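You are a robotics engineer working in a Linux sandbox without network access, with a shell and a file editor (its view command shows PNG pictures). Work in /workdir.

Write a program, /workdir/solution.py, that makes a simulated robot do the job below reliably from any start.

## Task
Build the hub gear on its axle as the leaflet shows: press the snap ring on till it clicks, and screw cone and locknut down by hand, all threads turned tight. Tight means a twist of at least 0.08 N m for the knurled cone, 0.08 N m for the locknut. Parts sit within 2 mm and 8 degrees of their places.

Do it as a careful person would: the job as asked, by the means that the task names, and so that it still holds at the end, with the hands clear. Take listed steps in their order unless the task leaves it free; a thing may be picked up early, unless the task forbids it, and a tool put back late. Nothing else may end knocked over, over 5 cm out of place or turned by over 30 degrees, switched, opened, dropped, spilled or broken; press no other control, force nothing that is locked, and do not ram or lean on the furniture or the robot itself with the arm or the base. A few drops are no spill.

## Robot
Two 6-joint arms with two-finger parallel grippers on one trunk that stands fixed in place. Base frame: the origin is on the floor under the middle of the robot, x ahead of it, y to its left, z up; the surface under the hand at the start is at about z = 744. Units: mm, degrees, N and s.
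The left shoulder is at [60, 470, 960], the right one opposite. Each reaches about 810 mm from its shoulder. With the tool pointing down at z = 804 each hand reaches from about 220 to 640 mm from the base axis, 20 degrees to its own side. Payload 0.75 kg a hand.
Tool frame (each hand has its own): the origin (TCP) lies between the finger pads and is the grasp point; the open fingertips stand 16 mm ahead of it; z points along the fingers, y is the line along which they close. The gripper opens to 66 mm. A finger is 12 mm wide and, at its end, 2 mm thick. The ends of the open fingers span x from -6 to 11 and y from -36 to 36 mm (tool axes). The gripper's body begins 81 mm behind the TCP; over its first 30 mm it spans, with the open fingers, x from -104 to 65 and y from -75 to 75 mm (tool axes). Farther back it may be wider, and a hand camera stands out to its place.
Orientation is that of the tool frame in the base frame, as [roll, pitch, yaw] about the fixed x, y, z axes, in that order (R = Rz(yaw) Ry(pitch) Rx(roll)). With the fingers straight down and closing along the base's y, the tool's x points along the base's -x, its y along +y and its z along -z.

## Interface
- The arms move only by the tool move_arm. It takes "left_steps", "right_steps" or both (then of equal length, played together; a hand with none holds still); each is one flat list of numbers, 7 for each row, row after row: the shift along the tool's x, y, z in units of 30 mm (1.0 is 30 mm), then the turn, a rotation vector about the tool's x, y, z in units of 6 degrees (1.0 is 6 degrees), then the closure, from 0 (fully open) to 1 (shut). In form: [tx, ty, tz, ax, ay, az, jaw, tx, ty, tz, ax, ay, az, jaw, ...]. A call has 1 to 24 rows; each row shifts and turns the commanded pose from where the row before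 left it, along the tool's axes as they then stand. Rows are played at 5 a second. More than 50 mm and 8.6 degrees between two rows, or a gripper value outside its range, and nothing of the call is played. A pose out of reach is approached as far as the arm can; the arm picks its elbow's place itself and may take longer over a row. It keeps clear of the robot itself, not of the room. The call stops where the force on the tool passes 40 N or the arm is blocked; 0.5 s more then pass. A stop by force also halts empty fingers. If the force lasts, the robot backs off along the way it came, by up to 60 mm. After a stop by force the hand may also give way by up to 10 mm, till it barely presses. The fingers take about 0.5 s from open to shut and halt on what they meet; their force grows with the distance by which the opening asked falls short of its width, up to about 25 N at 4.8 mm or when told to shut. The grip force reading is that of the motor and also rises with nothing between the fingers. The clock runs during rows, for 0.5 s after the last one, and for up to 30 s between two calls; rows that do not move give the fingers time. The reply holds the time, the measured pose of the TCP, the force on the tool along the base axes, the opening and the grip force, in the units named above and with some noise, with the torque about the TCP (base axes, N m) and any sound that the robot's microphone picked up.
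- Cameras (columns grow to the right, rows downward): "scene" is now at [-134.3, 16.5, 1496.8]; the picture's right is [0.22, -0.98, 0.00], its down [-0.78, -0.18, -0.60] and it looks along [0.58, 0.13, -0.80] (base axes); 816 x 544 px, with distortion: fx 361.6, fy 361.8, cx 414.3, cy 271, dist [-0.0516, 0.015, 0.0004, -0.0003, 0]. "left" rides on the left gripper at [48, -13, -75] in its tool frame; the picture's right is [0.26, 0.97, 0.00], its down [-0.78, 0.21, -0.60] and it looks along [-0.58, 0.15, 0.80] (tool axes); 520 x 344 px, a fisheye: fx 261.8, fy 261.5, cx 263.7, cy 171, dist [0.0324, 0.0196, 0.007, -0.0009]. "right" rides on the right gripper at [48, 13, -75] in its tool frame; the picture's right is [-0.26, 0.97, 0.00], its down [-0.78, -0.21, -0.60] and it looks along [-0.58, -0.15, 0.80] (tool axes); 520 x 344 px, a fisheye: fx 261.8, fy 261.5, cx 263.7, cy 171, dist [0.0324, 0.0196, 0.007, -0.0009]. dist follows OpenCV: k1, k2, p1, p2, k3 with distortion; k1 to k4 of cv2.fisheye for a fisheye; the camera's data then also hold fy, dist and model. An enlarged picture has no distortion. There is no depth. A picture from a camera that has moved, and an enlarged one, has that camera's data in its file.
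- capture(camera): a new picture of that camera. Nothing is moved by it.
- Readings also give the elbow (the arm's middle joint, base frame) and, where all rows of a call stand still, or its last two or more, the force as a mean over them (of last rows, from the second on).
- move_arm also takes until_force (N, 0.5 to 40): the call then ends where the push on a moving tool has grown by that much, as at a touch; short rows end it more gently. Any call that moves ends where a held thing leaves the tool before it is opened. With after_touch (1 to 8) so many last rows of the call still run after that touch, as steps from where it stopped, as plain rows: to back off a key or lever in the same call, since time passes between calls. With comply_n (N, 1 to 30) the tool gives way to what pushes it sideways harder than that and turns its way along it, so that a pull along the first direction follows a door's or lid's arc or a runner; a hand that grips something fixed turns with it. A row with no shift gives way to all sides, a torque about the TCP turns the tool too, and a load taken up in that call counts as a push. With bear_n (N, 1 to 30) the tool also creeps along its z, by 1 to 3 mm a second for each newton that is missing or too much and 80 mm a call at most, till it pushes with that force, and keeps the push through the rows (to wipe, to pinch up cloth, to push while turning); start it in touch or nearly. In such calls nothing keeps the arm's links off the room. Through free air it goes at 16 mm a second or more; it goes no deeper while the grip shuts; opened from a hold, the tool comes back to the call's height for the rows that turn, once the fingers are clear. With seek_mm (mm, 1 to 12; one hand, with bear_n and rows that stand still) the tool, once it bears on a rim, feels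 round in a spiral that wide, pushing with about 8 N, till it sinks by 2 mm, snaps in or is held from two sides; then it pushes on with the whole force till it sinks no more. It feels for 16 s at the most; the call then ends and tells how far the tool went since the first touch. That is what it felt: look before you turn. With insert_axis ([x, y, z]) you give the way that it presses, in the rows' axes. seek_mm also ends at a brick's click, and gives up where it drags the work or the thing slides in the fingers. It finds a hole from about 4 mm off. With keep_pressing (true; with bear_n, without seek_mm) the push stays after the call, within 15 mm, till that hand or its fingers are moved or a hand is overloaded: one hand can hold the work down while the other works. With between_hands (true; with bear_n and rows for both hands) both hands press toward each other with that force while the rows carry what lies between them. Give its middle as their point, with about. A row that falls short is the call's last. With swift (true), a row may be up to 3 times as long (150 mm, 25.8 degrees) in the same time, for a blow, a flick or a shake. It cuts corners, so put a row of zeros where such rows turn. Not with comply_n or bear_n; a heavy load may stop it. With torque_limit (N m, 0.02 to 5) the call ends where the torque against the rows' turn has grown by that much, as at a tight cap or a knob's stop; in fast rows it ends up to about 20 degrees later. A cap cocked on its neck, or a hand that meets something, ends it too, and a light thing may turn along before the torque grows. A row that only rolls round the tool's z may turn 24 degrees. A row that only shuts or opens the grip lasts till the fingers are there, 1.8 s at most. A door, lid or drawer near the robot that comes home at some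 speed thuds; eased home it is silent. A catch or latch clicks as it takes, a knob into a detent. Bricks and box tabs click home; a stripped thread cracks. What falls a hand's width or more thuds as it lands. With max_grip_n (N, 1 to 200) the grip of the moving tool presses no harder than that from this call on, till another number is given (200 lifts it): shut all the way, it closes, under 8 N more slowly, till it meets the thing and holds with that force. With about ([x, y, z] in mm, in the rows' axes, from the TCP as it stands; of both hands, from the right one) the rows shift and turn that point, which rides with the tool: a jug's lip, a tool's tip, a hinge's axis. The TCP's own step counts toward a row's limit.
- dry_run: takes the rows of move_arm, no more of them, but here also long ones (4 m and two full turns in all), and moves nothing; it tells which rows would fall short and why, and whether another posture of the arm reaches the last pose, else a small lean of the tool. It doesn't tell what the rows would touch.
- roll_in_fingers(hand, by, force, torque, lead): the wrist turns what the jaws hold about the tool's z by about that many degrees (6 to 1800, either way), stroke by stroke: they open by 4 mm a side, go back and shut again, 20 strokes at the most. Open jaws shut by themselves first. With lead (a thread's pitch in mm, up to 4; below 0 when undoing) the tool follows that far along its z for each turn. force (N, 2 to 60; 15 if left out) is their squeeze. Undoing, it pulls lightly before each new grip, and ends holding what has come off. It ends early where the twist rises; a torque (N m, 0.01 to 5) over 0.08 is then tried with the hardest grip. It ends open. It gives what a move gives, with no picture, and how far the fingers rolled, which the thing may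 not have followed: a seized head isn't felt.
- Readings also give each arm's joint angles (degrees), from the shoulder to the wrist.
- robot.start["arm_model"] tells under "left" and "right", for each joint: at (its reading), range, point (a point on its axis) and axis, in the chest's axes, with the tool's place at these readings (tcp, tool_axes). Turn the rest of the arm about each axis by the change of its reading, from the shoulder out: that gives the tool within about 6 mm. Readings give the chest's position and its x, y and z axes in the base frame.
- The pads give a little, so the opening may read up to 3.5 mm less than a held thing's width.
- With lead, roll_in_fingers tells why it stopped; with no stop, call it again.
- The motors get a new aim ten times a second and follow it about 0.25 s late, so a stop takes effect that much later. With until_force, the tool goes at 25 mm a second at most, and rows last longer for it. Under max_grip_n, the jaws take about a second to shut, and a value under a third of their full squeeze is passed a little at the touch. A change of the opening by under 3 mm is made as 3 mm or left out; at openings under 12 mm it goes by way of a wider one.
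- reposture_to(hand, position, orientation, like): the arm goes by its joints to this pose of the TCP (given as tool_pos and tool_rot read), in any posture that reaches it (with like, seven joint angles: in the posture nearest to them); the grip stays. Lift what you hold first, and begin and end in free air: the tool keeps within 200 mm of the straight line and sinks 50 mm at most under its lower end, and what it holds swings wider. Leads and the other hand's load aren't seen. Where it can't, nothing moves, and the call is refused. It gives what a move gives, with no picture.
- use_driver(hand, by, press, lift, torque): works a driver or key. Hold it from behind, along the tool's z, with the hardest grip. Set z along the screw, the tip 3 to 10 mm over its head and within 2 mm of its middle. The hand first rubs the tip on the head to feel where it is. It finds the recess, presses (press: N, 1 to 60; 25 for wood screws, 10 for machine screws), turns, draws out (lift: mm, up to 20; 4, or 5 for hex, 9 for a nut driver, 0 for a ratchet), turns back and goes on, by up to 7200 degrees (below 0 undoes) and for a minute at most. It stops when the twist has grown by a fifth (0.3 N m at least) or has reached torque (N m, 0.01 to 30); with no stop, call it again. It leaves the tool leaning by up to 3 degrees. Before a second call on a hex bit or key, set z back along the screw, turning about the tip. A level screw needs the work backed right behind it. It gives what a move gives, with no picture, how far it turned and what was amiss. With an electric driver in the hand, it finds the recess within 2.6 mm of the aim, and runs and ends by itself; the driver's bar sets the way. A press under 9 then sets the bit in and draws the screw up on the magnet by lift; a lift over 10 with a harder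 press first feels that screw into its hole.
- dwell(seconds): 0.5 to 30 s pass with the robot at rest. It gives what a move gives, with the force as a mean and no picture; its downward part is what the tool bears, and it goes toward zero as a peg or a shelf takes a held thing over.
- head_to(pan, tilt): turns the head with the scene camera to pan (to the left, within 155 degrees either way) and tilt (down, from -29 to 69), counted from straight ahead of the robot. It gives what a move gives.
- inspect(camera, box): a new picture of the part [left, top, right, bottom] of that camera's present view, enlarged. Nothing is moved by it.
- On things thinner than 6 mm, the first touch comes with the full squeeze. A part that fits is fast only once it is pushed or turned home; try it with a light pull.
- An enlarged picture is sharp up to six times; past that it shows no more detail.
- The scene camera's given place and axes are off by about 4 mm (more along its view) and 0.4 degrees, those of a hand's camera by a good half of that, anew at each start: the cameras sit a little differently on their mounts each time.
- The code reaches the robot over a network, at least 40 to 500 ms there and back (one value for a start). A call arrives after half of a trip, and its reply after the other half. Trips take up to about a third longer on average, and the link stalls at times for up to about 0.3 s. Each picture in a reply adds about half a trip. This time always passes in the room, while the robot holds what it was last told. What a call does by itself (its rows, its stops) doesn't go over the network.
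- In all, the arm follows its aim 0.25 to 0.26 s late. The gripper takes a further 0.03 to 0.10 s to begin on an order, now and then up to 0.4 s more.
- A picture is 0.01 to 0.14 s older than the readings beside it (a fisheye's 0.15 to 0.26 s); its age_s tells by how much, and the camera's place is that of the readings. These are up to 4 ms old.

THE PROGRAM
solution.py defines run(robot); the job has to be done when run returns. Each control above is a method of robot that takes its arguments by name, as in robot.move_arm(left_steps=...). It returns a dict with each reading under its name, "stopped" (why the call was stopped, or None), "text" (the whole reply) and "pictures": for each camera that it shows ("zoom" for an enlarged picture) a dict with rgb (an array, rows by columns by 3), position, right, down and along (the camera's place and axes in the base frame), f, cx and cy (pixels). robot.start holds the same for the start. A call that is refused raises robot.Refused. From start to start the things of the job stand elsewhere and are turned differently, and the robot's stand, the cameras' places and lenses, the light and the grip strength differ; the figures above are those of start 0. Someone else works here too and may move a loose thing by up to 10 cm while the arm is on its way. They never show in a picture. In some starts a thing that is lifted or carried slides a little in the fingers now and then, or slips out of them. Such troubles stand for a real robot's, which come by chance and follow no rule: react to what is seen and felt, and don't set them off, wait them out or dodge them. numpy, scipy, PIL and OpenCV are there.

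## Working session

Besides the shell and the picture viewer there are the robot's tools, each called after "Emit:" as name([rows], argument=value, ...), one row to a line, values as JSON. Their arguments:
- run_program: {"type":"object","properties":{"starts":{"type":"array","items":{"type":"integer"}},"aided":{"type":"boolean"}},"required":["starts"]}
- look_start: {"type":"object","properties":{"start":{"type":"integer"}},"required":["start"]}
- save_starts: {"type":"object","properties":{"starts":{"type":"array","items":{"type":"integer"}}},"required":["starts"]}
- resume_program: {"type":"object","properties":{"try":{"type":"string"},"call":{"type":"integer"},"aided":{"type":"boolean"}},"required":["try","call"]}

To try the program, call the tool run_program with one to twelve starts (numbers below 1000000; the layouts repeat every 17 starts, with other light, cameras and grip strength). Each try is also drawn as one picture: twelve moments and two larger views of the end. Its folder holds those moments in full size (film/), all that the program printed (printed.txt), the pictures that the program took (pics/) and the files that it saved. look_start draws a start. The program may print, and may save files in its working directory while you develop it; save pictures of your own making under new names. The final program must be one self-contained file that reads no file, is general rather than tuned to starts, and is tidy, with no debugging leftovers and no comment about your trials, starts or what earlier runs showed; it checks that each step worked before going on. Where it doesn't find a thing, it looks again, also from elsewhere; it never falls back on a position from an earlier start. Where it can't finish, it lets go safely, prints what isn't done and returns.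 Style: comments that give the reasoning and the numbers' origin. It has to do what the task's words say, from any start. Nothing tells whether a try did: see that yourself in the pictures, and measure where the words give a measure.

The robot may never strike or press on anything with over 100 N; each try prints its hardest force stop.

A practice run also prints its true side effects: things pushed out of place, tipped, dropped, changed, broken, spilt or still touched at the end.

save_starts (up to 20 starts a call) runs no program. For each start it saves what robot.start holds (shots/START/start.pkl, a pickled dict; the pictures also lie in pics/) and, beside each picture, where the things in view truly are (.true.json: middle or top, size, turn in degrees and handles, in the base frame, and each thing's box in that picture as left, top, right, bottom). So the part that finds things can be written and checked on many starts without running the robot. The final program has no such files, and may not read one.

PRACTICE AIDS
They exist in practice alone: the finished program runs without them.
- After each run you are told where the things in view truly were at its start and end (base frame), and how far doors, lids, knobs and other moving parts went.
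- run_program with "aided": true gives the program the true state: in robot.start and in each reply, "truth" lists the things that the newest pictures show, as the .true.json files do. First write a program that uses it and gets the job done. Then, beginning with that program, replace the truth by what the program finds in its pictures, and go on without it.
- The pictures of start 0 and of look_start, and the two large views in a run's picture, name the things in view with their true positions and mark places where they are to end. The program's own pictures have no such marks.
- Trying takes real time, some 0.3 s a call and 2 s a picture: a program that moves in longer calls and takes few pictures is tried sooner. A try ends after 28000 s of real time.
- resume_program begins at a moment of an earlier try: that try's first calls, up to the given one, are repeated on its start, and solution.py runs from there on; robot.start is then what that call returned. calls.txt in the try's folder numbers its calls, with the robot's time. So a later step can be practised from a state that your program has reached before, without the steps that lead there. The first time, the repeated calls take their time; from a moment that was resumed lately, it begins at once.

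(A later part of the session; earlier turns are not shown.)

```bash
cd /workdir; cat src/50_calibration.py src/55_finding.py src/60_bench.py
```

```text
# ---------------------------------------------------------------------------------------------
# Calibration. The hands lie degrees from where they are read. Views of the axle stand from several
# postures give each arm's joint offsets; a view of its own fingers gives the camera's mount.
# ---------------------------------------------------------------------------------------------

TABLE = 744.0
# The spreads that the robot's description gives for offsets, flex and camera mount.
ERROR_SPREAD = np.array([2, 2, 2, 4, 3, 5, 0.5, 0.5, 0.4, 2.5, 2.5, 2.5, 0.3, 0.3, 0.3])


def hand_rotation(bearing, tilt, roll=0.0, sideways=0.0):
    """Fingers down, then swung by tilt toward the bearing. With no roll the camera trails."""
    return rot_z(bearing) @ rot([sideways, 0, 0]) @ rot_y(180 - tilt) @ rot_z(roll)


def viewpoint(arm, R, point, distance):
    """The tool pose from which the camera sees a point between the fingertips, so far away."""
    eye = arm.mount()[:3, 3]
    return pose(point - R @ (eye + distance * unit(PADS - eye)), R)


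class Calibration:
    """Both arms' errors and the axle's pose, fitted to all that the hand cameras have seen."""

    def __init__(self, arms, axle):
        self.arms, self.axle, self.first_guess = arms, axle, axle
        self.stands, self.fingers = [], []

    def solve(self):
        middle = pose([0, 0, 50])

        def split(x):
            return {arm: x[15 * k:15 * k + 15] for k, arm in enumerate(self.arms)}, pose(x[30:33], rot_z(x[33]))

        def misfit(x):
            errors, axle = split(x)
            parts = [e / ERROR_SPREAD for e in errors.values()]
            parts.append(pose_step(axle, self.first_guess)[[0, 1, 2, 5]] / [6, 6, 1, 1])
            for arm, q, seen in self.stands:
                T = arm.true_pose(q, errors[arm]) @ arm.mount(errors[arm]) @ seen
                parts.append(pose_step(T @ middle, axle @ middle) / [0.25, 0.25, 0.25, 0.12, 0.12, 0.12])
            for arm, seen in self.fingers:
                T = arm.mount(errors[arm]) @ seen
                parts.append(pose_step(T @ pose(PADS), pose(PADS)) / [0.25, 0.25, 0.25, 0.5, 0.5, 0.5])
            return np.concatenate(parts)

        start = np.concatenate([arm.errors for arm in self.arms] + [self.axle[:3, 3], [yaw_of(self.axle)]])
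        result = least_squares(misfit, start, loss="soft_l1", f_scale=2.0, max_nfev=25)
        errors, self.axle = split(result.x)
        for arm in self.arms:
            arm.errors = errors[arm]
        self.left = misfit(result.x)[34:]  #dbg

    def see_fingers(self, arm):
        shape = fingers_shape(arm.width)
        view = arm.look(apply(arm.tool, [[3, -38, 16], [3, 38, 16], [0, -38, -12], [0, 38, -12]]), 8)
        guesses = [shifted(arm.tool, depth * view.camera[:3, 2]) for depth in (-6, -4, -2, 0, 2, 4, 6)]
        T = slide(view, shape, guesses, 8, shrink=3)
        fit = refine([(view, ())], shape, T, spread(3, 0.3, 0.3), arm.tool, reaches=(10, 8, 5, 3, 2, 2))
        show('fingers', view, [(shape, fit.T)], f'{fit.share:.2f}')  #dbg
        if fit.share > 0.55:
            self.fingers.append((arm, inverse(view.camera) @ fit.T))
        return fit.share > 0.55

    def see_stand(self, arm):
        known = sum(a is arm for a, _, _ in self.stands)
        doubt = (40, 20, 12)[min(known, 2)]
        corners = [[x, y, 0] for x, y in rectangle(32, 32)] + [[0, 0, AXLE_TOP]]
        view = arm.look(apply(self.axle, corners), doubt * 0.7)
        if view is None:
            return False
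        hiders = [arm.fingers(2.0)]
        eye, middle = view.camera[:3, 3], apply(self.axle, [0, 0, 20])
        line = unit(middle - eye)
        guesses = [turned(shifted(self.axle, depth * line), angle * line, eye)
                   for depth in ((-14, -7, 0, 7, 14) if known < 2 else (-5, 0, 5))
                   for angle in ((-9, -6, -3, 0, 3, 6, 9) if known < 2 else (-2, 0, 2))]
        T = slide(view, AXLE, guesses, doubt, tags=[PLATE], shrink=3)
        T = refine([(view, hiders)], AXLE, T, spread(20, 4, 4), tags=[PLATE], reaches=(10, 8, 6, 4, 3)).T
        fit = refine([(view, hiders)], AXLE, T, spread(20, 4, 4), reaches=(8, 6, 4, 3, 2, 2))
        show('stand', view, [(AXLE, fit.T, hiders)], f'{fit.share:.2f}')  #dbg
        good = fit.share > 0.45 and fit.count > 100
        if good:
            self.stands.append((arm, arm.q, inverse(view.camera) @ fit.T))
        return good

    def viewpoints(self, arm):
        """Postures that differ much in all three wrist joints, since these carry the largest errors."""
        point = apply(self.axle, [0, 0, 55])
        bearing = heading(point - SHOULDERS[arm.side])
        for tilt, roll, sideways in ((10, 0, 0), (0, 60, 0), (22, 35, 20), (30, 0, 0), (22, -35, -20), (0, -60, 0),
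                                     (-8, 0, 0), (15, -30, 20), (15, 30, -20)):
            for more in range(0, 50, 5):
                T = viewpoint(arm, hand_rotation(bearing, tilt + more, roll, sideways), point, 230 + more)
                T[2, 3] = max(T[2, 3], TABLE + AXLE_TOP + 50)
                if arm.room(T) > 3:
                    yield T
                    break


# ---------------------------------------------------------------------------------------------
# Finding things. Colour says where a thing might be; its edges decide whether it is there.
# ---------------------------------------------------------------------------------------------

# Log ratios red/green and green/blue, and log brightness, all relative to the mat, so that the
# light and the camera's cast drop out: mean and spread, measured on the kit.
TONES = {"mat": ((0, 0, -0.15), (0.06, 0.09, 0.35)), "steel": ((-0.2, -0.26, 0.3), (0.07, 0.09, 0.35)),
         "black": ((-0.19, -0.29, -1.1), (0.13, 0.17, 0.4)), "blue": ((-0.6, -0.65, -0.4), (0.2, 0.2, 0.5)),
         "brass": ((0, 0.6, 0), (0.12, 0.3, 0.45)), "bronze": ((0.35, 0.55, -0.25), (0.14, 0.3, 0.4))}


def level_grid(frame, xs, ys, z, step):
    x, y = np.meshgrid(np.arange(*xs, step), np.arange(*ys, step), indexing="ij")
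    return apply(frame, np.stack([x, y, 0 * x + z], -1))


def tone_maps(view, axle):
    """For each tone, how likely each pixel of a wide view is to have it."""
    pixels = view.project(level_grid(axle, *MAT, 0, 4).reshape(-1, 3))
    pixels = pixels[view.inside(pixels)]
    if len(pixels) < 50:
        return None
    rgb = cv2.GaussianBlur(view.rgb, (0, 0), 1.0) + 6
    colours = view.sample(pixels, rgb)
    brown = colours[(colours[:, 0] > 1.1 * colours[:, 1]) & (colours[:, 1] > 1.15 * colours[:, 2])]
    if len(brown) < 50:
        return None
    d = np.log(rgb / np.median(brown, 0))
    features = np.dstack([d[..., 0] - d[..., 1], d[..., 1] - d[..., 2], d.mean(2)])
    likes = {name: np.exp(-0.5 * (((features - mean) / scatter) ** 2).sum(2)).astype(np.float32)
             for name, (mean, scatter) in TONES.items()}
    total = sum(likes.values()) + 0.01
    return {name: like / total for name, like in likes.items()}


def find_axle(view):
    """The axle stand is the teal plate that has the bare axle on it and brown mat around it."""
    r, g, b = np.moveaxis(np.log(cv2.GaussianBlur(view.rgb, (0, 0), 1.5) + 6), 2, 0)
    _, _, stats, middles = cv2.connectedComponentsWithStats(((g - r > 0.2) & (b - r > 0.35)).astype(np.uint8))
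    best = (0.45, None)
    for area, middle in zip(stats[1:, cv2.CC_STAT_AREA], middles[1:]):
        point = view.on_level(middle, TABLE)
        if not 600 < area / view.scale(point) ** 2 < 12000:
            continue
        around = view.project([point + polar(65, a) for a in range(0, 360, 10)])
        red, green, _ = np.median(view.sample(around, view.rgb), 0)
        if red > 1.08 * green:
            T = slide(view, AXLE, [pose(point, rot_z(a)) for a in range(-40, 41, 4)], 25, shrink=1)
            T[:3, 3] = view.on_level(view.project(T[:3, 3]), TABLE)
            T = refine([(view, ())], AXLE, T, spread(10, 0.3, 4, 0.01), reaches=(3, 2, 2)).T
            score = agreement(view, AXLE, T)
            if score > best[0]:
                best = (score, pose(T[:3, 3], rot_z(yaw_of(T))))
    return best[1]


def resting_poses(kind, point, axle, doubt):
    """The ways in which a part can rest near a point: on the mat, on its peg, or leaning on a peg."""
    poses = [pose([point[0], point[1], axle[2, 3]])]
    for owner, x, y, radius, seat, _, _ in PEGS:
        peg = apply(axle, [x, y, 0])
        way = poses[0][:3, 3] - peg
        if owner is kind and norm(way) < doubt + 8 + 1.5 * seat:
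            poses.append(pose(peg + seat * UP))
        if radius - doubt < norm(way) < radius + kind.radius + doubt and kind not in (PIN, PAWL_KIND):
            lean = min(math.atan2(seat, norm(way) - radius + kind.radius) / DEG, 25)
            poses.append(turned(poses[0], lean * np.cross(UP, unit(way)), poses[0][:3, 3] + kind.radius * unit(way)))
    return poses


def can_rest(kind, T, axle):
    """A part that lies level is either centred on its peg or clear of all pegs."""
    on_peg, through_peg = False, False
    for owner, x, y, radius, seat, _, _ in PEGS:
        way = T[:3, 3] - apply(axle, [x, y, 0])
        on_peg |= owner is kind and norm(way[:2]) < 4
        through_peg |= norm(way[:2]) < radius + 0.4 * kind.radius
    return lean_of(T) > 4 or (on_peg if T[2, 3] > axle[2, 3] + 2.5 else not through_peg)


def yawed(kind, poses, step=1.5):
    """Each of the poses in so many yaws that the part's rim moves by about `step` mm between them."""
    count = max(4, round(kind.period * DEG * kind.radius / step)) if kind.period else 1
    return [T @ pose(rotation=rot_z(k * kind.period / count)) for T in poses for k in range(count)]


def twists(kind, T, span, step=0.6):
    """T in yaws up to a span to either side, the part's rim moving by `step` mm between them."""
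    angle = step / kind.radius / DEG
    count = round(min(span, kind.period / 2) / angle)
    return [T @ pose(rotation=rot_z(k * angle)) for k in sorted(range(-count, count + 1), key=abs)]


def lock_on(view, shape, guesses, reach, hiders, prior, expected):
    """The pose of a shape in a close-up and how well it agrees: first coarsely, then finely."""
    T = slide(view, shape, guesses, reach, hiders, shrink=max(2, round(view.scale(expected[:3, 3]) / 4)))
    T = refine([(view, hiders)], shape, T, prior, pose(expected[:3, 3], T[:3, :3]), reaches=(8, 6, 4, 3, 2, 2)).T
    return T, agreement(view, shape, T, hiders)


def ring_filter(inner, outer):
    """Responds with 1 to a ring of one tone whose hole and surroundings have other tones."""
    r = np.hypot(*np.mgrid[-1:1:(2 * int(outer + 6) + 1) * 1j, -1:1:(2 * int(outer + 6) + 1) * 1j]) * int(outer + 6)
    ring, rest = (r >= inner) & (r <= outer), ((r > outer + 2.5) & (r < outer + 6)) | (r < inner - 3)
    return (ring / ring.sum() - rest / rest.sum()).astype(np.float32)


def spot(view, axle, kinds, hiders=()):
    """Candidates for parts of these kinds in a wide view, as (merit, kind, pose)."""
    tones, found = tone_maps(view, axle), []
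    if tones is None:
        return found
    shrink = max(1, round(view.scale(view.on_level(view.size / 2, TABLE)) / 2.5))
    for kind in kinds:
        inner, outer, z = kind.face
        grid = level_grid(axle, *(np.add(span, (-50, 50)) for span in MAT), z + 3, 1.0)
        pixels = view.project(grid)
        # A glint can wash out a part's own tone; it is then at least unlike the mat.
        top = view.sample(pixels, np.maximum(tones[kind.tone], 0.4 * (1 - tones["mat"])))[..., 0] * view.inside(pixels, 0)
        response = cv2.filter2D(top, -1, ring_filter(inner, outer), borderType=cv2.BORDER_CONSTANT)
        response *= view.inside(pixels, 0.8 * outer * view.scale(axle[:3, 3]))
        for _ in range(12 if kind is PIN else kind.count + 3):
            cell = np.unravel_index(response.argmax(), response.shape)
            colour = float(response[cell])
            if colour < 0.2:
                break
            cv2.circle(response, (int(cell[1]), int(cell[0])), int(outer + 4), 0, -1)
            T = locate(view, kind, view.on_level(pixels[cell], axle[2, 3] + z), axle, hiders, 5, shrink)
            found.append((agreement(view, kind.shape, T, hiders) + 0.4 * colour, kind, T))
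    return found


def locate(view, kind, point, axle, hiders, doubt, shrink):
    """The best pose of a part that rests within `doubt` mm of a point."""
    best = (-1.0, pose(point))
    for rest in resting_poses(kind, point, axle, doubt):
        T = slide(view, kind.shape, yawed(kind, [rest], 2.5), doubt, hiders, shrink=shrink)
        T = slide(view, kind.shape, twists(kind, T, 1.3 / kind.radius / DEG), 1.5, hiders, shrink=shrink)
        T[:3, 3] = view.on_level(view.project(T[:3, 3]), rest[2, 3])
        flat = lean_of(rest) < 1
        T = refine([(view, hiders)], kind.shape, T, spread(3, 1 if flat else 4, 8, 0.5 if flat else 1),
                   reaches=np.array([3, 2, 1.5]) * shrink).T
        score = agreement(view, kind.shape, T, hiders) - 0.2 * (not can_rest(kind, T, axle))
        if score > best[0]:
            best = (score, T)
    return best[1]


# ---------------------------------------------------------------------------------------------
# The bench as it is known, and the choice of grips that keep the hand clear of all that is on it.
# ---------------------------------------------------------------------------------------------

TILTS = np.arange(-28, 45, 6)
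PLATFORM = (180, 838)  # the front edge (x) and top (z) of the plate that the arms stand on
AXLE_POSTS = [(0, 0, 44, 5), (0, 0, 22.6, 24), (0, 0, 13.1, 25.5), (0, 0, 9.4, 44), (0, 0, 9.1, SUN_TOP),
              (0, 0, AXLE_RADIUS, AXLE_TOP)]


def hand_points(width):
    """Points on the outside of the hand at this opening (tool frame), from its outlines in pictures."""
    points = []
    levels = np.array([(-74, -23, 23, 8, 28), (-48, -27, 33, 6.6, 28), (-30, -19, 23, 4.4, 24), (0, -9, 12.5, 1.2, 10),
                       (16.2, -2.3, 7.7, -0.4, 1.4)])
    for z in (16.2, 14, 11, 8, 4, 0, -5, -10, -16, -23, -30, -39, -48, -60, -72):
        x0, x1, inner, outer = (np.interp(z, levels[:, 0], levels[:, k]) for k in range(1, 5))
        for y in (inner, outer):
            points += [(x, side * (width / 2 + y), z) for x in np.linspace(x0, x1, int((x1 - x0) / 6) + 3) for side in (-1, 1)]
    for xs, ys, z in (((-22, 22), (-77, 77), -75), ((40, 65), (-24, 24), -65), ((65, 65), (-24, 24), -90),
                      ((-110, -45), (-25, 25), -90), ((-110, -110), (-25, 25), -130)):
        points += [(x, y, z) for x in np.arange(xs[0], xs[1] + 1, 11) for y in np.arange(ys[0], ys[1] + 1, 9.6)]
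    return np.array(points)


def opening_for(width, gap=5.0):
    """Below 12 mm the jaws would go by way of a wider opening anyway."""
    return float(np.clip(width + 2 * gap, 14, OPENING))


def grip_pose(kind, grip, tilt):
    """The tool's pose in the part's frame. A tilted finger is put on with its lower corner."""
    bearing, _, point = grip
    R = hand_rotation(bearing, tilt)
    return pose([*point, kind.tip] - R @ (PADS + [np.clip(tilt / 10, -2.5, 2.5), 0, 0]), R)


class Part:
    def __init__(self, kind):
        self.kind, self.T, self.seat = kind, None, None  # no pose while it is held or lost

    @property
    def built(self):
        return self.seat is not None


class Bench:
    def __init__(self, axle):
        self.axle = axle
        self.parts = [Part(kind) for kind in KINDS for _ in range(kind.count)]

    def known(self, but=None):
        return [p for p in self.parts if p.T is not None and p is not but]

    def family(self, part):
        """A part with all that is built onto it."""
        return [part] + [p for other in self.known() if other.built and other.seat.host is part for p in self.family(other)]

    def move(self, part, T):
        change = T @ inverse(part.T)
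        for member in self.family(part):
            member.T = change @ member.T

    def hiders(self, view, point, radius, but=()):
        """The things that may stand between a camera and what lies within a radius of a point."""
        eye = view.camera[:3, 3]

        def near(middle, size):
            t = np.clip((middle - eye) @ (point - eye) / norm(point - eye) ** 2, 0, 1)
            return norm(eye + t * (point - eye) - middle) < size + radius

        things = [(p.kind.shape, p.T, 0.3) for p in self.known()
                  if p not in but and near(p.T[:3, 3], p.kind.radius + p.kind.height)]
        return things + [(AXLE, self.axle, 0.3)] * bool(near(apply(self.axle, [0, 0, 50]), 75))

    def posts(self, but=None):
        rows = [(*apply(self.axle, [x, y, 0])[:2], r, self.axle[2, 3] + top) for x, y, r, top in AXLE_POSTS]
        for _, x, y, radius, seat, stub, top in PEGS:
            at = apply(self.axle, [x, y, 0])
            rows += [(*at[:2], radius, at[2] + seat), (*at[:2], stub, at[2] + top)]
        for p in self.known(but):
            slope = math.sin(lean_of(p.T) * DEG)
            for x, y, r, top in p.kind.posts:
                at = apply(p.T, [x, y, top / 2])
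                rows.append((*at[:2], r + top / 2 * slope + 1.5 * (not p.built), at[2] + top / 2 + r * slope))
        return np.array(rows)

    def clearance(self, points, but=None):
        """For each set of points, its least distance from anything. Grazing a top does less harm than
        running into a side, and heights are known well, so a mm above a top counts as three."""
        points = np.asarray(points, np.float32)
        local = (points - self.axle[:3, 3]) @ self.axle[:3, :3]
        x, y, z = np.moveaxis(local, -1, 0)
        least = 2 * z + 1
        least = np.minimum(least, (165 + 0.55 * z - x) / 1.15)  # the leaflets lean back by 30 degrees
        least = np.minimum(least, np.maximum(y - MAT[1][0] + 30, z - 25))  # the other kit, to the right
        least = np.minimum(least, np.maximum(points[..., 0] - PLATFORM[0], points[..., 2] - PLATFORM[1]))
        low, high = points.reshape(-1, 3).min(0) - 10, points.reshape(-1, 3).max(0) + 10
        for px, py, r, top in self.posts(but):
            if low[0] - r < px < high[0] + r and low[1] - r < py < high[1] + r and top > low[2]:
                near = points[..., 2] < top + 5
                p = points[near]
                least[near] = np.minimum(least[near], np.maximum(np.hypot(p[:, 0] - px, p[:, 1] - py) - r, 2 * (p[:, 2] - top) + 1))
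        return least.min(-1)

    def grip_costs(self, arms, part, T, rise=40.0, lifts=(0,), gap=5.0, care=1.0):
        """How bad each (arm, grip, tilt) is for a part that stands at T, and by how much the part
        has to stay above T for it. The hand has to be able to rise straight up from there."""
        kind = part.kind
        tools = T @ np.array([[grip_pose(kind, grip, tilt) for tilt in TILTS] for grip in kind.grips])
        risen = tools + pose([0, 0, rise]) - np.eye(4)
        rooms = np.array([np.minimum(arm.room(tools), arm.room(risen)) for arm in arms])
        cost, lift = np.full(tools.shape[:2], np.inf), np.zeros(tools.shape[:2])
        widths = np.array([grip[1] for grip in kind.grips])[:, None]
        for width in np.unique(widths):
            use = (rooms.max(0) > 0) & (widths == width)
            if not use.any():
                continue
            hand = np.vstack([hand_points(width), hand_points(opening_for(width, gap))[:140]])
            cloud = hand @ np.swapaxes(tools[use][:, :3, :3], 1, 2) + tools[use][:, None, :3, 3]
            for height in lifts:
                clear = self.clearance(cloud + height * UP, part)
                new = np.where(clear > 1, 5 / np.clip(clear, 1, 10) + 0.25 * height, np.inf)
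                lift[use] = np.where(new < cost[use], height, lift[use])
                cost[use] = np.minimum(new, cost[use])
        # The axle should not stand between the camera and the part.
        sight, to_axle = (tools @ pose([48, 0, -75]))[..., :2, 3] - T[:2, 3], self.axle[:2, 3] - T[:2, 3]
        along = np.clip((sight @ to_axle) / (sight ** 2).sum(-1), 0, 0.6)[..., None]
        hidden = (np.linalg.norm(along * sight - to_axle, axis=-1) < 11) & (norm(to_axle) > 11)
        # A stretched arm lands less precisely: to 0.3 mm at an elbow angle of 70, to 1 mm at 35.
        stretch = np.array([np.nan_to_num(75 - joints(arm.side, tools)[..., 2]).clip(0) / 30 for arm in arms])
        cost = cost + 8 / (np.clip(rooms, 0, 30) + 3) + ((TILTS - 2) / 30) ** 2 + care * (stretch ** 2 + hidden) / 2
        return np.where(rooms > 0, cost, np.inf), lift

    def free_spots(self, part):
        """Places on the mat where a part can be laid, each with the room around it."""
        spots = level_grid(self.axle, *(np.add(span, (1, -1) * np.array(part.kind.radius + 12)) for span in MAT), 0, 12)
        spots, posts = spots.reshape(-1, 3), self.posts(part)
        gaps = (np.linalg.norm(spots[:, None, :2] - posts[:, :2], axis=2) - posts[:, 2]).min(1) - part.kind.radius
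        return [(spot, gap) for spot, gap in zip(spots, gaps) if gap > 8]
```

```bash
cd /workdir; cat src/70_survey.py src/75_planning.py
```

```text
# ---------------------------------------------------------------------------------------------
# Moving about and keeping track of the parts.
# ---------------------------------------------------------------------------------------------

CRUISE = TABLE + AXLE_TOP + 22  # nothing that the hand has or holds travels lower than this


class Cell:
    """The robot at the bench: it travels, looks, and knows where the parts are."""

    def __init__(self, robot):
        self.robot = robot
        self.arms = [Arm(robot, side) for side in SHOULDERS]
        self.bench = self.scene = self.scene_fix = None
        self.refuted = []  # (kind, place) where a close look found no such part

    def start(self):
        for arm in self.arms:
            arm.jump(arm.rest_pose)
        calibration = Calibration(self.arms, self.seek_axle())
        for arm in self.arms:
            self.bench = Bench(calibration.axle)
            seen = 0
            for k, T in enumerate(calibration.viewpoints(arm)):
                self.travel(arm, T, rest=4)
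                if sum(a is arm for a, _ in calibration.fingers) < 1 + (k > 2):
                    calibration.see_fingers(arm)
                seen += calibration.see_stand(arm)
                calibration.solve()
                if seen == 7:
                    break
            if seen < 4:
                raise Trouble(f"the {arm.side} hand's camera does not make out the axle stand")
            print(arm.side, arm.errors, calibration.axle[:3, 3], np.abs(calibration.left).max())  #dbg
            self.park(arm)
        self.bench = Bench(calibration.axle)
        self.survey()

    def face(self, point):
        way = point - self.robot.start["pictures"]["scene"]["position"]
        reply = self.robot.head_to(pan=heading(way), tilt=min(69, heading([norm(way[:2]), -way[2]])))
        self.scene = reply["pictures"].get("scene") or self.robot.capture(camera="scene")["pictures"]["scene"]
        self.scene_fix = np.eye(4)

    def scene_view(self, points):
        box = box_around(self.scene, self.scene_fix @ camera_pose(self.scene), points, 2)
        picture = self.robot.inspect(camera="scene", box=box)["pictures"]["zoom"]
        return View(picture, self.scene_fix @ camera_pose(picture))

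    def seek_axle(self):
        """Look over all of the bench that the arms can reach, the middle first."""
        for y in (0, 300, -300):
            self.face(np.array([450, y, TABLE]))
            axle = find_axle(self.scene_view([[450 + a, y + b, TABLE] for a, b in rectangle(260, 310)]))
            if axle is not None:
                self.face(axle[:3, 3])
                return axle
        raise Trouble("the axle stand was not found")

    def raised(self, arm, T, height=CRUISE):
        """The pose over T with all of the hand above a height. Where that is too far off, the hand
        leans outward."""
        points = arm.outline(OPENING)
        out = unit((T[:3, 3] - SHOULDERS[arm.side]) * [1, 1, 0])
        least = min(28, np.nan_to_num(joints(arm.side, T)[2], nan=28) - 0.1)
        for lean in range(0, 60, 2):
            high = turned(T, lean * np.cross(out, UP), apply(T, PADS))
            high = shifted(high, max(0, height - apply(high, points)[:, 2].min()) * UP)
            if joints(arm.side, high)[2] > least:
                return high
        raise Trouble("a pose is out of reach")

    def ascent(self, arm, T):
        """Joint readings from a pose up to cruising height."""
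        lowest = apply(T, arm.outline(OPENING))[:, 2].min()
        heights = np.linspace(lowest, CRUISE, max(int((CRUISE - lowest) / 20), 0) + 2)
        return [arm.readings_for(self.raised(arm, T, height)) for height in heights]

    def travel(self, arm, goal, opening=None, rest=2):
        """Up to cruising height, across by the joints, and straight down."""
        path, down = self.ascent(arm, arm.wanted)[1:], self.ascent(arm, goal)[::-1]
        start, end = path[-1], down[0]
        length = norm(arm.true_pose(start)[:3, 3] - arm.true_pose(end)[:3, 3])
        count = int(max((np.abs(end - start) / [4, 4, 4, 8, 8, 8]).max(), length / 35)) + 1
        across = [arm.readings_for(self.raised(arm, arm.true_pose(start + (end - start) * k / count)))
                  for k in range(count + 1)]
        # The arm cuts corners, so it pauses at both.
        arm.go(path + across + down, opening, rest)

    def park(self, arm):
        if norm(arm.tool[:3, 3] - arm.rest_pose[:3, 3]) > 30:
            self.travel(arm, arm.rest_pose, rest=0)

    def take(self, arm):
        """Clear the space for this arm."""
        for other in self.arms:
            if other is not arm:
                self.park(other)

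    def note(self, found):
        """Give the best of the candidates to the parts whose places are not known. Pins and pawls come
        last, since a corner of a larger part can look like one."""
        for merit, kind, T in sorted(found, key=lambda f: (f[1] in (PIN, PAWL_KIND), -f[0])):
            lost = [p for p in self.bench.parts if p.kind is kind and p.T is None]
            middle = apply(T, [0, 0, kind.height / 2])
            taken = any(norm((apply(p.T, [0, 0, p.kind.height / 2]) - middle)[:2]) < 0.8 * (p.kind.radius + kind.radius)
                        for p in self.bench.known())
            on_stand = np.abs(apply(inverse(self.bench.axle), middle)[:2]).max() < 32
            doubt = 0.15 * sum(k is kind and norm(place - T[:3, 3]) < 8 for k, place in self.refuted)
            if lost and merit - doubt > {PIN: 0.88, PLANET: 0.68}.get(kind, 0.82) and not taken and not on_stand:
                lost[0].T = T
                print(f'   found {kind.name} {merit:.2f}', apply(inverse(self.bench.axle), T[:3, 3]), round(yaw_of(T)), round(lean_of(T)))  #dbg

    def missing(self):
        return [kind for kind in KINDS if any(p.kind is kind and p.T is None for p in self.bench.parts)]

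    def survey(self):
        """Find all loose parts anew: from the head, and with the hands where it sees not all."""
        bench = self.bench
        for arm in self.arms:
            self.park(arm)
        for part in bench.parts:
            part.T = part.T if part.built else None
        standing = [(AXLE, bench.axle, 1)] + [(p.kind.shape, p.T, 1) for p in bench.known()]
        view = self.scene_view(apply(bench.axle, [[x, y, z] for x, y in rectangle(50, 50) for z in (0, 110)]))
        T = slide(view, AXLE, [bench.axle], 25, standing[1:], shrink=1)
        T = refine([(view, standing[1:])], AXLE, T, spread(8, 0.3, 0.6, 5), bench.axle, reaches=(3, 2, 2)).T
        self.scene_fix = bench.axle @ inverse(T) @ self.scene_fix
        found = []
        for x, y in rectangle(85, 105):
            view = self.scene_view(apply(bench.axle, [[x - 20 + a, y + b, 5] for a, b in rectangle(122, 142)]))
            found += spot(view, bench.axle, self.missing(), standing)
        self.note(found)
        for x, y in [(x, y) for x in (-150, -20, 100) for y in (0, 130, -130)]:
            if not self.missing():
                break
            point = apply(bench.axle, [x, y, 0])
            arm = min(self.arms, key=lambda a: norm(point - SHOULDERS[a.side]))
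            self.take(arm)
            bearing = heading(point - SHOULDERS[arm.side])
            poses = (viewpoint(arm, hand_rotation(bearing, tilt), point, 250) for tilt in range(-20, 45, 5))
            self.travel(arm, next(T for T in poses if arm.room(T) > 2), OPENING)
            view = arm.look([point + polar(105, a) for a in range(0, 360, 45)], 1)
            self.note(spot(view, bench.axle, self.missing(), standing + [arm.fingers(2)]))
            show('search', view, [(p.kind.shape, p.T) for p in bench.known()])  #dbg
        print('   missing', [k.name for k in self.missing()])  #dbg


# ---------------------------------------------------------------------------------------------
# Choosing which hand takes which part, and how.
# ---------------------------------------------------------------------------------------------

RELAY = 3.0  # the cost of laying a part down on its way, to take it anew


class Seat:
    """Where a part belongs: its pose in the frame of its host (None: the axle), the height over
    that at which it meets something to slide onto, and from how high it may be let go."""

    def __init__(self, host, local, mouth=0.0, drop=0.0):
        self.host, self.local, self.mouth, self.drop = host, local, mouth, drop
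        self.costs = self.lifts = None


class Plan:
    def __init__(self, cost, arm, part, grip, tilt, seat=None, turn=0.0, lift=0.0):
        self.cost, self.arm, self.part, self.grip, self.tilt = cost, arm, part, grip, tilt
        self.seat, self.turn, self.lift = seat, turn, lift

    @property
    def hold(self):
        return grip_pose(self.part.kind, self.grip, self.tilt)

    @property
    def tool(self):
        return self.part.T @ self.hold


class Planner(Cell):
    def seat_pose(self, seat):
        return (self.bench.axle if seat.host is None else seat.host.T) @ seat.local

    def rate_seat(self, part, seat):
        lifts = np.linspace(0, seat.drop, math.ceil(seat.drop / 1.5) + 1)
        seat.costs, seat.lifts = self.bench.grip_costs(self.arms, part, self.seat_pose(seat), seat.mouth + RUN_UP,
                                                       lifts, 3, 2.5 if seat.mouth else 1)
        if part.kind is PAWL_KIND and seat.mouth:
            seat.costs[:, ::2] = np.inf
        return seat.costs.min()

    def match(self, part, costs, seat):
        """The best way to take a part, whose grips have these costs, straight to a seat."""
        kind, best = part.kind, Plan(np.inf, None, part, None, None)
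        for turn in range(0, 360, kind.turn):
            shift = round(turn / 360 * len(kind.grips))
            total = costs + np.roll(seat.costs, -shift, 1)
            a, g, t = np.unravel_index(total.argmin(), total.shape)
            if total[a, g, t] < best.cost:
                best = Plan(total[a, g, t], self.arms[a], part, kind.grips[g], TILTS[t], seat, turn,
                            seat.lifts[(g + shift) % len(kind.grips), t])
        return best

    def stopovers(self, part, arms):
        """A few roomy places on the mat that these arms reach well, as seats."""
        def badness(spot):
            return 40 / min(spot[1], 30) + sum(max(norm((spot[0] - SHOULDERS[a.side])[:2]) - 470, 0) / 40 for a in arms)

        chosen = []
        for point, _ in sorted(self.bench.free_spots(part), key=badness):
            if len(chosen) < 3 and all(norm(point - other) > 30 for other in chosen):
                chosen.append(point)
        seats = [Seat(None, inverse(self.bench.axle) @ pose(point, rot_z(yaw)), drop=0.0)
                 for point in chosen for yaw in range(0, part.kind.turn, 30 if part.kind is PAWL_KIND else 60)]
        return [seat for seat in seats if self.rate_seat(part, seat) < np.inf]

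    def choose(self, parts, seats):
        """The next move: the easiest one of the best pairing of parts and seats. Where no one grip
        suits both ends, the move goes to a stopover on the mat."""
        picks = {part: self.bench.grip_costs(self.arms, part, part.T)[0] for part in parts}
        plans = {(part, seat): self.match(part, picks[part], seat) for part in parts for seat in seats}

        def cost(pair):
            return min(plans[pair].cost, picks[pair[0]].min() + pair[1].costs.min() + RELAY, 100)

        pairings = [list(zip(order, others)) for order in permutations(parts) for others in permutations(seats)]
        part, seat = min(min(pairings, key=lambda pairs: sum(map(cost, pairs))), key=cost)
        best, least = plans[part, seat], plans[part, seat].cost
        print('  choose', part.kind.name, f'direct {least:.1f} pick {picks[part].min():.1f} seat {seat.costs.min():.1f}')  #dbg
        if cost((part, seat)) < least:
            ends = [self.arms[costs.min((1, 2)).argmin()] for costs in (picks[part], seat.costs)]
            for stop in self.stopovers(part, ends):
                first = self.match(part, picks[part], stop)
                total = first.cost + self.match(part, stop.costs, seat).cost
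                if total < least:
                    best, least = first, total
        if least == np.inf:
            raise Trouble(f"no hand can take the {part.kind.name} to its place")
        return best
```

```bash
cd /workdir; cat src/80_handling.py src/85_fastening.py
```

```text
# ---------------------------------------------------------------------------------------------
# Picking parts up and putting them in their places. Each arm keeps an error of its own of some
# tenths of a mm, so the hand that does a job measures both the part and the place with its camera.
# ---------------------------------------------------------------------------------------------

class Fitter(Planner):
    def sight(self, arm, part, T, margin):
        """A close-up of a part at T, with what may hide it."""
        kind = part.kind
        middle = apply(T, [0, 0, kind.height / 2])
        view = arm.look(middle, math.hypot(kind.radius, kind.height / 2) + margin)
        if view is None:
            raise Trouble(f"the {kind.name} is out of the camera's view")
        hiders = self.bench.hiders(view, middle, kind.radius, self.bench.family(part))
        return view, hiders + ([arm.fingers(0.1)] if part is arm.part else arm.hiders(0.8))

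    def see_loose(self, arm, part):
        kind = part.kind
        view, hiders = self.sight(arm, part, part.T, 14)
        T = locate(view, kind, part.T[:3, 3], self.bench.axle, hiders, 8, 3)
        T = refine([(view, hiders)], kind.shape, T, spread(3, 3, 6, 0.7 + lean_of(T) / 10), reaches=(6, 4, 3, 2)).T
        score = agreement(view, kind.shape, T, hiders)
        show('far ' + kind.name, view, [(kind.shape, T, hiders)], f'{score:.2f}')  #dbg
        print(f'    loose {kind.name} score {score:.2f} lean {lean_of(T):.0f}', pose_step(T, part.T)[:3], T[:3, 3])  #dbg
        dump('loose', arm, view, kind, T, hiders, self.bench.axle[2, 3])  #dbg
        if score < 0.42:
            self.refuted.append((kind, part.T[:3, 3]))
            raise Trouble(f"the {kind.name} is not where it was")
        part.T = T

    def see_held(self, arm):
        """Measure how the part lies in the fingers; it may have slid."""
        kind, expected = arm.part.kind, arm.tool @ arm.held
        view, hiders = self.sight(arm, arm.part, expected, 6)
        prior = spread(1.0, 1.2, 4, 0.6)
        T = refine([(view, hiders)], kind.shape, expected, prior, reaches=(12, 8, 5, 3, 2, 2)).T
        score = agreement(view, kind.shape, T, hiders)
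        if score < 0.7:
            guesses = [turned(guess, angle * arm.tool[:3, 1], apply(arm.tool, PADS))
                       for guess in twists(kind, expected, 9) for angle in (0, -4, 4, -8, 8)]
            other, merit = lock_on(view, kind.shape, guesses, 6, hiders, spread(2, 2, 4), expected)
            T, score = (other, merit) if merit > score + 0.08 else (T, score)
        show('held ' + kind.name, view, [(kind.shape, T, hiders)], f'{score:.2f}')  #dbg
        print(f'    held {kind.name} score {score:.2f} w {arm.width}', pose_step(inverse(arm.tool) @ T, arm.held))  #dbg
        dump('held', arm, view, kind, T, hiders, expected[2, 3])  #dbg
        if score < 0.3:
            raise Trouble(f"the {kind.name} does not lie in the hand as it should")
        arm.held = inverse(arm.tool) @ T

    def see_stand(self, arm):
        axle = self.bench.axle
        view = arm.look(apply(axle, [[x, y, 0] for x, y in rectangle(32, 32)] + [[0, 0, AXLE_TOP]]), 4)
        if view is None:
            return axle
        hiders = [(p.kind.shape, p.T, 0.7) for p in self.bench.known() if p.built] + arm.hiders(1.5)
        fit = refine([(view, hiders)], AXLE, axle, spread(0.8, 0.08, 0.3, 0.4), reaches=(6, 4, 3, 2))
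        show('stand', view, [(AXLE, fit.T, hiders)], f'{fit.share:.2f}')  #dbg
        print(f'    stand share {fit.share:.2f} n {fit.count}', pose_step(fit.T, axle))  #dbg
        return fit.T

    def see_built(self, arm, part):
        """Measure a part that sits on the axle, with all that it bears: it has some play there and
        may have turned. A far turn is believed only if it fits clearly better."""
        kind, shape = part.kind, Shape()
        for member in self.bench.family(part):
            shape.add(member.kind.shape, inverse(part.T) @ member.T)
        view, hiders = self.sight(arm, part, part.T, 4)
        expected = pose(self.seat_pose(part.seat)[:3, 3], rot_z(yaw_of(part.T)))
        (T, score), (other, merit) = (lock_on(view, shape, twists(kind, expected, span, step), 2, hiders,
                                              spread(0.8, 0.3, 3, 0.4), expected) for span, step in ((8, 1), (90, 1.3)))
        if evidence(view, shape, other, hiders) > evidence(view, shape, T, hiders) + 20:
            T, score = other, merit
        dump('built', arm, view, kind, T, hiders, expected[2, 3])  #dbg
        show('built ' + kind.name, view, [(shape, T, hiders)], f'{score:.2f}')  #dbg
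        print(f'    built {kind.name} score {score:.2f}', pose_step(T, self.seat_pose(part.seat)))  #dbg
        self.bench.move(part, T)
        return T

    def see_host(self, arm, seat):
        if not seat.mouth:
            return self.bench.axle
        return self.see_stand(arm) if seat.host is None else self.see_built(arm, seat.host)

    def see_over(self, arm, part, T, span, twist=9):
        """The pose of a part that is expected at T or up to a span higher, or None if it is not seen."""
        kind = part.kind
        view, hiders = self.sight(arm, part, shifted(T, span / 2 * UP), 3 + span / 2)
        guesses = [shifted(guess, height * UP) for guess in twists(kind, T, twist) for height in np.arange(0, span + 1, 2)]
        seen, score = lock_on(view, kind.shape, guesses, 2.5, hiders, spread(0.6, 2, 4, 3), T)
        show('check ' + kind.name, view, [(kind.shape, seen, hiders)], f'{score:.2f}')  #dbg
        print(f'    check {kind.name} score {score:.2f}', pose_step(seen, T))  #dbg
        dump('check', arm, view, kind, seen, hiders, T[2, 3])  #dbg
        return seen if score > 0.35 else None

    def way_in(self, arm, goal, width):
        """The line along which the hand, with what it holds, best comes down to a pose."""
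        lines, costs = zip(*arm.slants(goal))
        steps = np.array([[height * line for height in (7, 14, RUN_UP)] for line in lines])
        clear = self.bench.clearance(apply(goal, arm.outline(width)) + steps[:, :, None]).min(1)
        return lines[np.argmin(costs + 6 / np.clip(clear, 0.1, 6))]

    def hover(self, plan):
        kind = plan.part.kind
        self.take(plan.arm)
        self.travel(plan.arm, shifted(plan.tool, max(RUN_UP, kind.height - kind.tip + 20) * UP), OPENING)

    def grasp(self, plan, force=200):
        """Come down over a part with open fingers and shut them on it; 200 N sets no limit."""
        arm, part, width = plan.arm, plan.part, plan.grip[1]
        arm.opening = opening_for(width)
        arm.approach(plan.tool, PADS, self.way_in(arm, plan.tool, arm.opening))
        short = (apply(arm.tool, PADS) - apply(plan.tool, PADS))[2]
        if short < 2.5:
            arm.send([], 0, rest=1, max_grip_n=force)
        print(f'    shut: short {short:.1f} width {arm.width} of {width}', pose_step(arm.tool, plan.tool))  #dbg
        # The pads give, so the opening reads about 1 mm less than the part is wide.
        if short >= 2.5 or abs(arm.width + 1 - width) > 2:
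            arm.go([arm.q], opening_for(width), rest=3)
            arm.rise(30)
            raise Trouble(f"the fingers did not get hold of the {part.kind.name}")
        arm.held = inverse(arm.tool) @ part.T
        arm.held[1, 3] -= apply(arm.held, [*plan.grip[2], part.kind.tip])[1]

    def pick(self, plan):
        """Take a loose part. The close look may call for another grip, and that for another look."""
        part, kind = plan.part, plan.part.kind
        for firmness in (1, 2, 4, 8):
            self.hover(plan)
            before, tool = plan, plan.tool
            self.see_loose(plan.arm, part)
            other = [[[0.6 * (arm is not plan.arm) + 0.3 * (grip is not plan.grip) + 0.3 * (tilt != plan.tilt)
                       for tilt in TILTS] for grip in kind.grips] for arm in self.arms]
            plan = self.match(part, self.bench.grip_costs(self.arms, part, part.T)[0] + firmness * np.array(other), plan.seat)
            if plan.cost > before.cost + 4:
                raise Trouble(f"the {kind.name} lies otherwise than it seemed")
            change = pose_step(plan.tool, tool)
            if plan.arm is before.arm and norm(change[3:]) < 25 and norm(change[:3]) < 10:
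                break
        else:
            raise Trouble(f"no grip on the {kind.name} is settled on")
        print(f'  pick {kind.name} {plan.arm.side} cost {plan.cost:.1f} b {plan.grip[0]:.0f} tilt {plan.tilt} turn {plan.turn} lift {plan.lift:.1f}')  #dbg
        self.grasp(plan)
        plan.arm.part, part.T = part, None
        plan.arm.rise(25, rest=2)
        self.see_held(plan.arm)
        return plan

    def aim(self, plan, host=None):
        """The tool pose that has the held part in its seat."""
        arm, seat = plan.arm, plan.seat
        T = (self.seat_pose(seat) if host is None else host @ seat.local) @ pose(rotation=rot_z(plan.turn))
        if plan.part.kind.turn < 10:
            T = T @ pose(rotation=rot_z(wrap(yaw_of(T @ plan.hold @ arm.held) - yaw_of(T))))
        return T @ inverse(arm.held)

    def sink(self, arm, goal, point, lag):
        """Go straight down to a pose and 2 mm beyond. The soft arm pushes with about 1.3 N for each mm
        that it falls behind, so it gives up at a lag. Returns how far over the pose it stays."""
        height = above = (apply(arm.tool, point) - apply(goal, point))[2]
        trace = []  #dbg
        while True:
            trace.append((height, *(apply(arm.tool, point) - apply(goal, point))[:2], above - height))  #dbg
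            step = min(lag - max(above - height, 0), height + 2, 4.5)
            if step < 1:
                print('    sink', *[f'{h:.0f}:{l:.1f}' for h, _, _, l in trace], np.array(trace[-1][1:3]))  #dbg
                return above
            arm.shift(-step * UP)
            height, above = height - step, (apply(arm.tool, point) - apply(goal, point))[2]

    def insert(self, plan):
        """Bring the held part into its seat; where it lands on the rim, look again and try again.
        Returns the pose of the seat."""
        arm, seat = plan.arm, plan.seat
        # Parts that go beside the axle first come down a little farther from it.
        away = (self.seat_pose(seat) - self.bench.axle)[:3, 3] * [1, 1, 0]
        away = 4 * unit(away) * (10 < norm(away) < 25)
        self.travel(arm, shifted(self.aim(plan), (seat.mouth + RUN_UP) * UP + away))
        # If two tries at the place as it is seen miss, the next ones go round it.
        for attempt, aside in enumerate([0 * UP] * 2 + [polar(r, 144 * k + 40 * r) for r in (0.8, 1.5) for k in range(5)]):
            self.see_held(arm)
            host = self.see_host(arm, seat)
            goal, point = self.aim(plan, host), arm.held[:3, 3]
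            entry = shifted(goal, seat.mouth * UP)
            arm.approach(shifted(entry, aside), point, self.way_in(arm, entry, arm.width), 1.0)
            above = self.sink(arm, shifted(goal, (plan.lift + 2 * (plan.lift > 0)) * UP), point, 4.5 + attempt // 4 * 1.5)
            above += 2 * (plan.lift > 0)
            print(f'    attempt {attempt}: above {above:.1f} lift {plan.lift:.1f} mouth {seat.mouth:.0f}')  #dbg
            if above < 2.5 and (not seat.mouth or above + plan.lift < max(seat.mouth - 2.2, 1.4 + attempt / 8)):
                return host @ seat.local
            arm.go([arm.q] + arm.line(shifted(goal, (seat.mouth + RUN_UP) * UP), arm.tool, 6), rest=2)
        raise Trouble(f"the {plan.part.kind.name} does not go into its place")

    def let_go(self, arm, width):
        """Take the push off, open a little and rise."""
        arm.go([arm.q], rest=0)
        arm.send([], opening_for(width, 3), rest=1)
        arm.part = None
        arm.rise(30, rest=2)

    def put(self, plan):
        arm, part, seat = plan.arm, plan.part, plan.seat
        T = self.insert(plan)
        part.T = pose(T[:3, 3], rot_z(yaw_of(arm.tool @ arm.held)))
        self.let_go(arm, plan.grip[1])
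        if seat.mouth:
            seen = self.see_over(arm, part, shifted(part.T, -2 * UP), min(seat.mouth, 8) + 2)
            if seen is None or norm((seen - T)[:2, 3]) > 1.9 or abs((seen - T)[2, 3]) > 1.9 or lean_of(seen) > 5:
                print('NOT SEATED', part.kind.name)  #dbg
            else:
                part.T = pose(T[:3, 3], rot_z(yaw_of(seen)))
            part.seat = seat


# ---------------------------------------------------------------------------------------------
# Turning, pressing and screwing parts that sit on the axle.
# ---------------------------------------------------------------------------------------------

PITCH = 1.0
THREADS = {CONE: 98.0, NUT: 107.0}  # the heights at which they come to bear
# The pads' friction is about 1, so these squeezes (N) slip at about 0.25 N m: three times what
# counts as tight, and harmless to the thread.
SQUEEZES = {CONE: 10, NUT: 13}
# The twist is read from the wrist's motor, whose friction adds 0.04 N m; 0.08 are asked for.
TIGHT = 0.17


class Fastener(Fitter):
    def stroke(self, plan, angle, push=0.0):
        """Swing the gripped part about its axis, and tell the twist that it bears at the end. With
        a push it is on a thread, and goes in steps that end as soon as it is tight."""
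        arm, start, axis = plan.arm, plan.arm.tool, plan.part.T[:3, 3]
        angles = np.linspace(0, angle, math.ceil(abs(angle) / 7.6) + 1)[1:]
        twists = [0.0]
        for some in np.array_split(angles, math.ceil(len(angles) / 2) if push else 1):
            path = [arm.readings_for(shifted(turned(start, a * UP, axis), bool(push) * a / 360 * PITCH * UP)) for a in some]
            arm.send([arm.lead(arm.bearing_down(q, PADS, push)) for q in path], rest=0 if push else 1)
            twists.append(arm.twist)
            if twists[-1] > TIGHT:
                break
        print('    twists', *np.round(twists[1:], 2), 'w', arm.width, arm.heard, (apply(arm.tool, PADS) - apply(start, PADS)))  #dbg
        turn = wrap(yaw_of(arm.tool @ arm.held) - yaw_of(plan.part.T))
        self.bench.move(plan.part, plan.part.T @ pose(rotation=rot_z(turn)))
        self.let_go(arm, plan.grip[1])
        return twists[-1]

    def plan_stroke(self, part, angle, lift=0):
        """The grip for the longest easy stroke, up to an angle, on a part that sits on the axle."""
        kind = part.kind
        costs = worst = self.bench.grip_costs(self.arms, part, part.T, RUN_UP, (lift,), gap=4, care=0.5)[0]
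        step, best = math.copysign(360 / len(kind.grips), angle), None
        for k in range(1, math.ceil(angle / step - 0.01) + 1):
            worst = np.maximum(worst, np.roll(costs, -k * int(np.sign(angle)), 1))
            a, g, t = np.unravel_index(worst.argmin(), worst.shape)
            if best and worst[a, g, t] > costs.min() + 1.5:
                break
            best = Plan(worst[a, g, t], self.arms[a], part, kind.grips[g], TILTS[t], turn=step * min(k, angle / step))
        if best.cost == np.inf:
            raise Trouble(f"no hand can reach the {kind.name}")
        print(f'  stroke {kind.name} {best.arm.side} by {best.turn:.0f} tilt {best.tilt} cost {best.cost:.1f}')  #dbg
        return best

    def turn(self, part, yaw):
        """Turn a part that sits on the axle to a yaw."""
        for _ in range(6):
            if abs(wrap(yaw - yaw_of(part.T))) < 3:
                return
            plan = self.plan_stroke(part, wrap(yaw - yaw_of(part.T)))
            self.hover(plan)
            self.see_built(plan.arm, part)
            self.grasp(plan)
            self.stroke(plan, plan.turn)
            self.see_built(plan.arm, part)

    def clicked(self):
        return any(sound in arm.heard for arm in self.arms for sound in ("snap", "click"))

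    def press_home(self, ring):
        """Push the snap ring down with both fingertips till it clicks; that takes about 21 N."""
        plan = self.plan_stroke(ring, 6, lift=4)
        arm, T = plan.arm, self.seat_pose(ring.seat)
        for _ in range(3):
            if self.clicked():
                return
            self.hover(plan)
            seen = self.see_over(arm, ring, shifted(T, -2 * UP), 6)
            if seen is None:
                raise Trouble("the snap ring is not on the driver")
            # The lower corners of the fingertips go on the wire's crest, clear of the driver's wall.
            corners, R = PADS + [np.clip(plan.tilt / 2, -5, 5), 0, 0], plan.tool[:3, :3]
            goal = pose(seen[:3, 3] + (SNAP_RING.height + 1) * UP - R @ corners, R)
            arm.opening = 37
            arm.approach(goal, corners, self.way_in(arm, goal, arm.opening))
            touch = arm.q
            for force in range(4, 33, 4):
                arm.send([arm.lead(arm.bearing_down(touch, corners, force))], rest=2)
                print('    press', force, apply(arm.tool, corners) - apply(goal, corners), arm.reply[arm.side + '_ft_force'], arm.heard)  #dbg
                if self.clicked():
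                    break
            arm.go([arm.q])
            arm.rise(30)
        if not self.clicked():
            raise Trouble("the snap ring does not click")

    def see_on_thread(self, arm, part):
        """Measure how far down a threaded part is. Returns how far it has still to go."""
        home = self.bench.axle[2, 3] + THREADS[part.kind]
        low = pose([*self.bench.axle[:2, 3], max(home - 1, part.T[2, 3] - 3)], part.T[:3, :3])
        seen = self.see_over(arm, part, low, 6, 30)
        if seen is None:
            raise Trouble(f"the {part.kind.name} is not seen on the thread")
        part.T = pose(seen[:3, 3], rot_z(yaw_of(seen)))
        return seen[2, 3] - home

    def screw_down(self, part):
        """Run a threaded part down clockwise, stroke by stroke, till it is tight at its height."""
        kind, turns = part.kind, 0.0
        while turns < 16:
            plan = self.plan_stroke(part, -300)
            self.hover(plan)
            left = self.see_on_thread(plan.arm, part)
            self.grasp(plan, SQUEEZES[kind])
            tight = self.stroke(plan, plan.turn, push=2.0) > TIGHT
            turns -= plan.turn / 360
            print(f'    left {left:.1f} turns {turns:.1f} tight {tight}')  #dbg
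            if tight and self.see_on_thread(plan.arm, part) < 1.8:
                return
        raise Trouble(f"the {kind.name} does not come tight")
```

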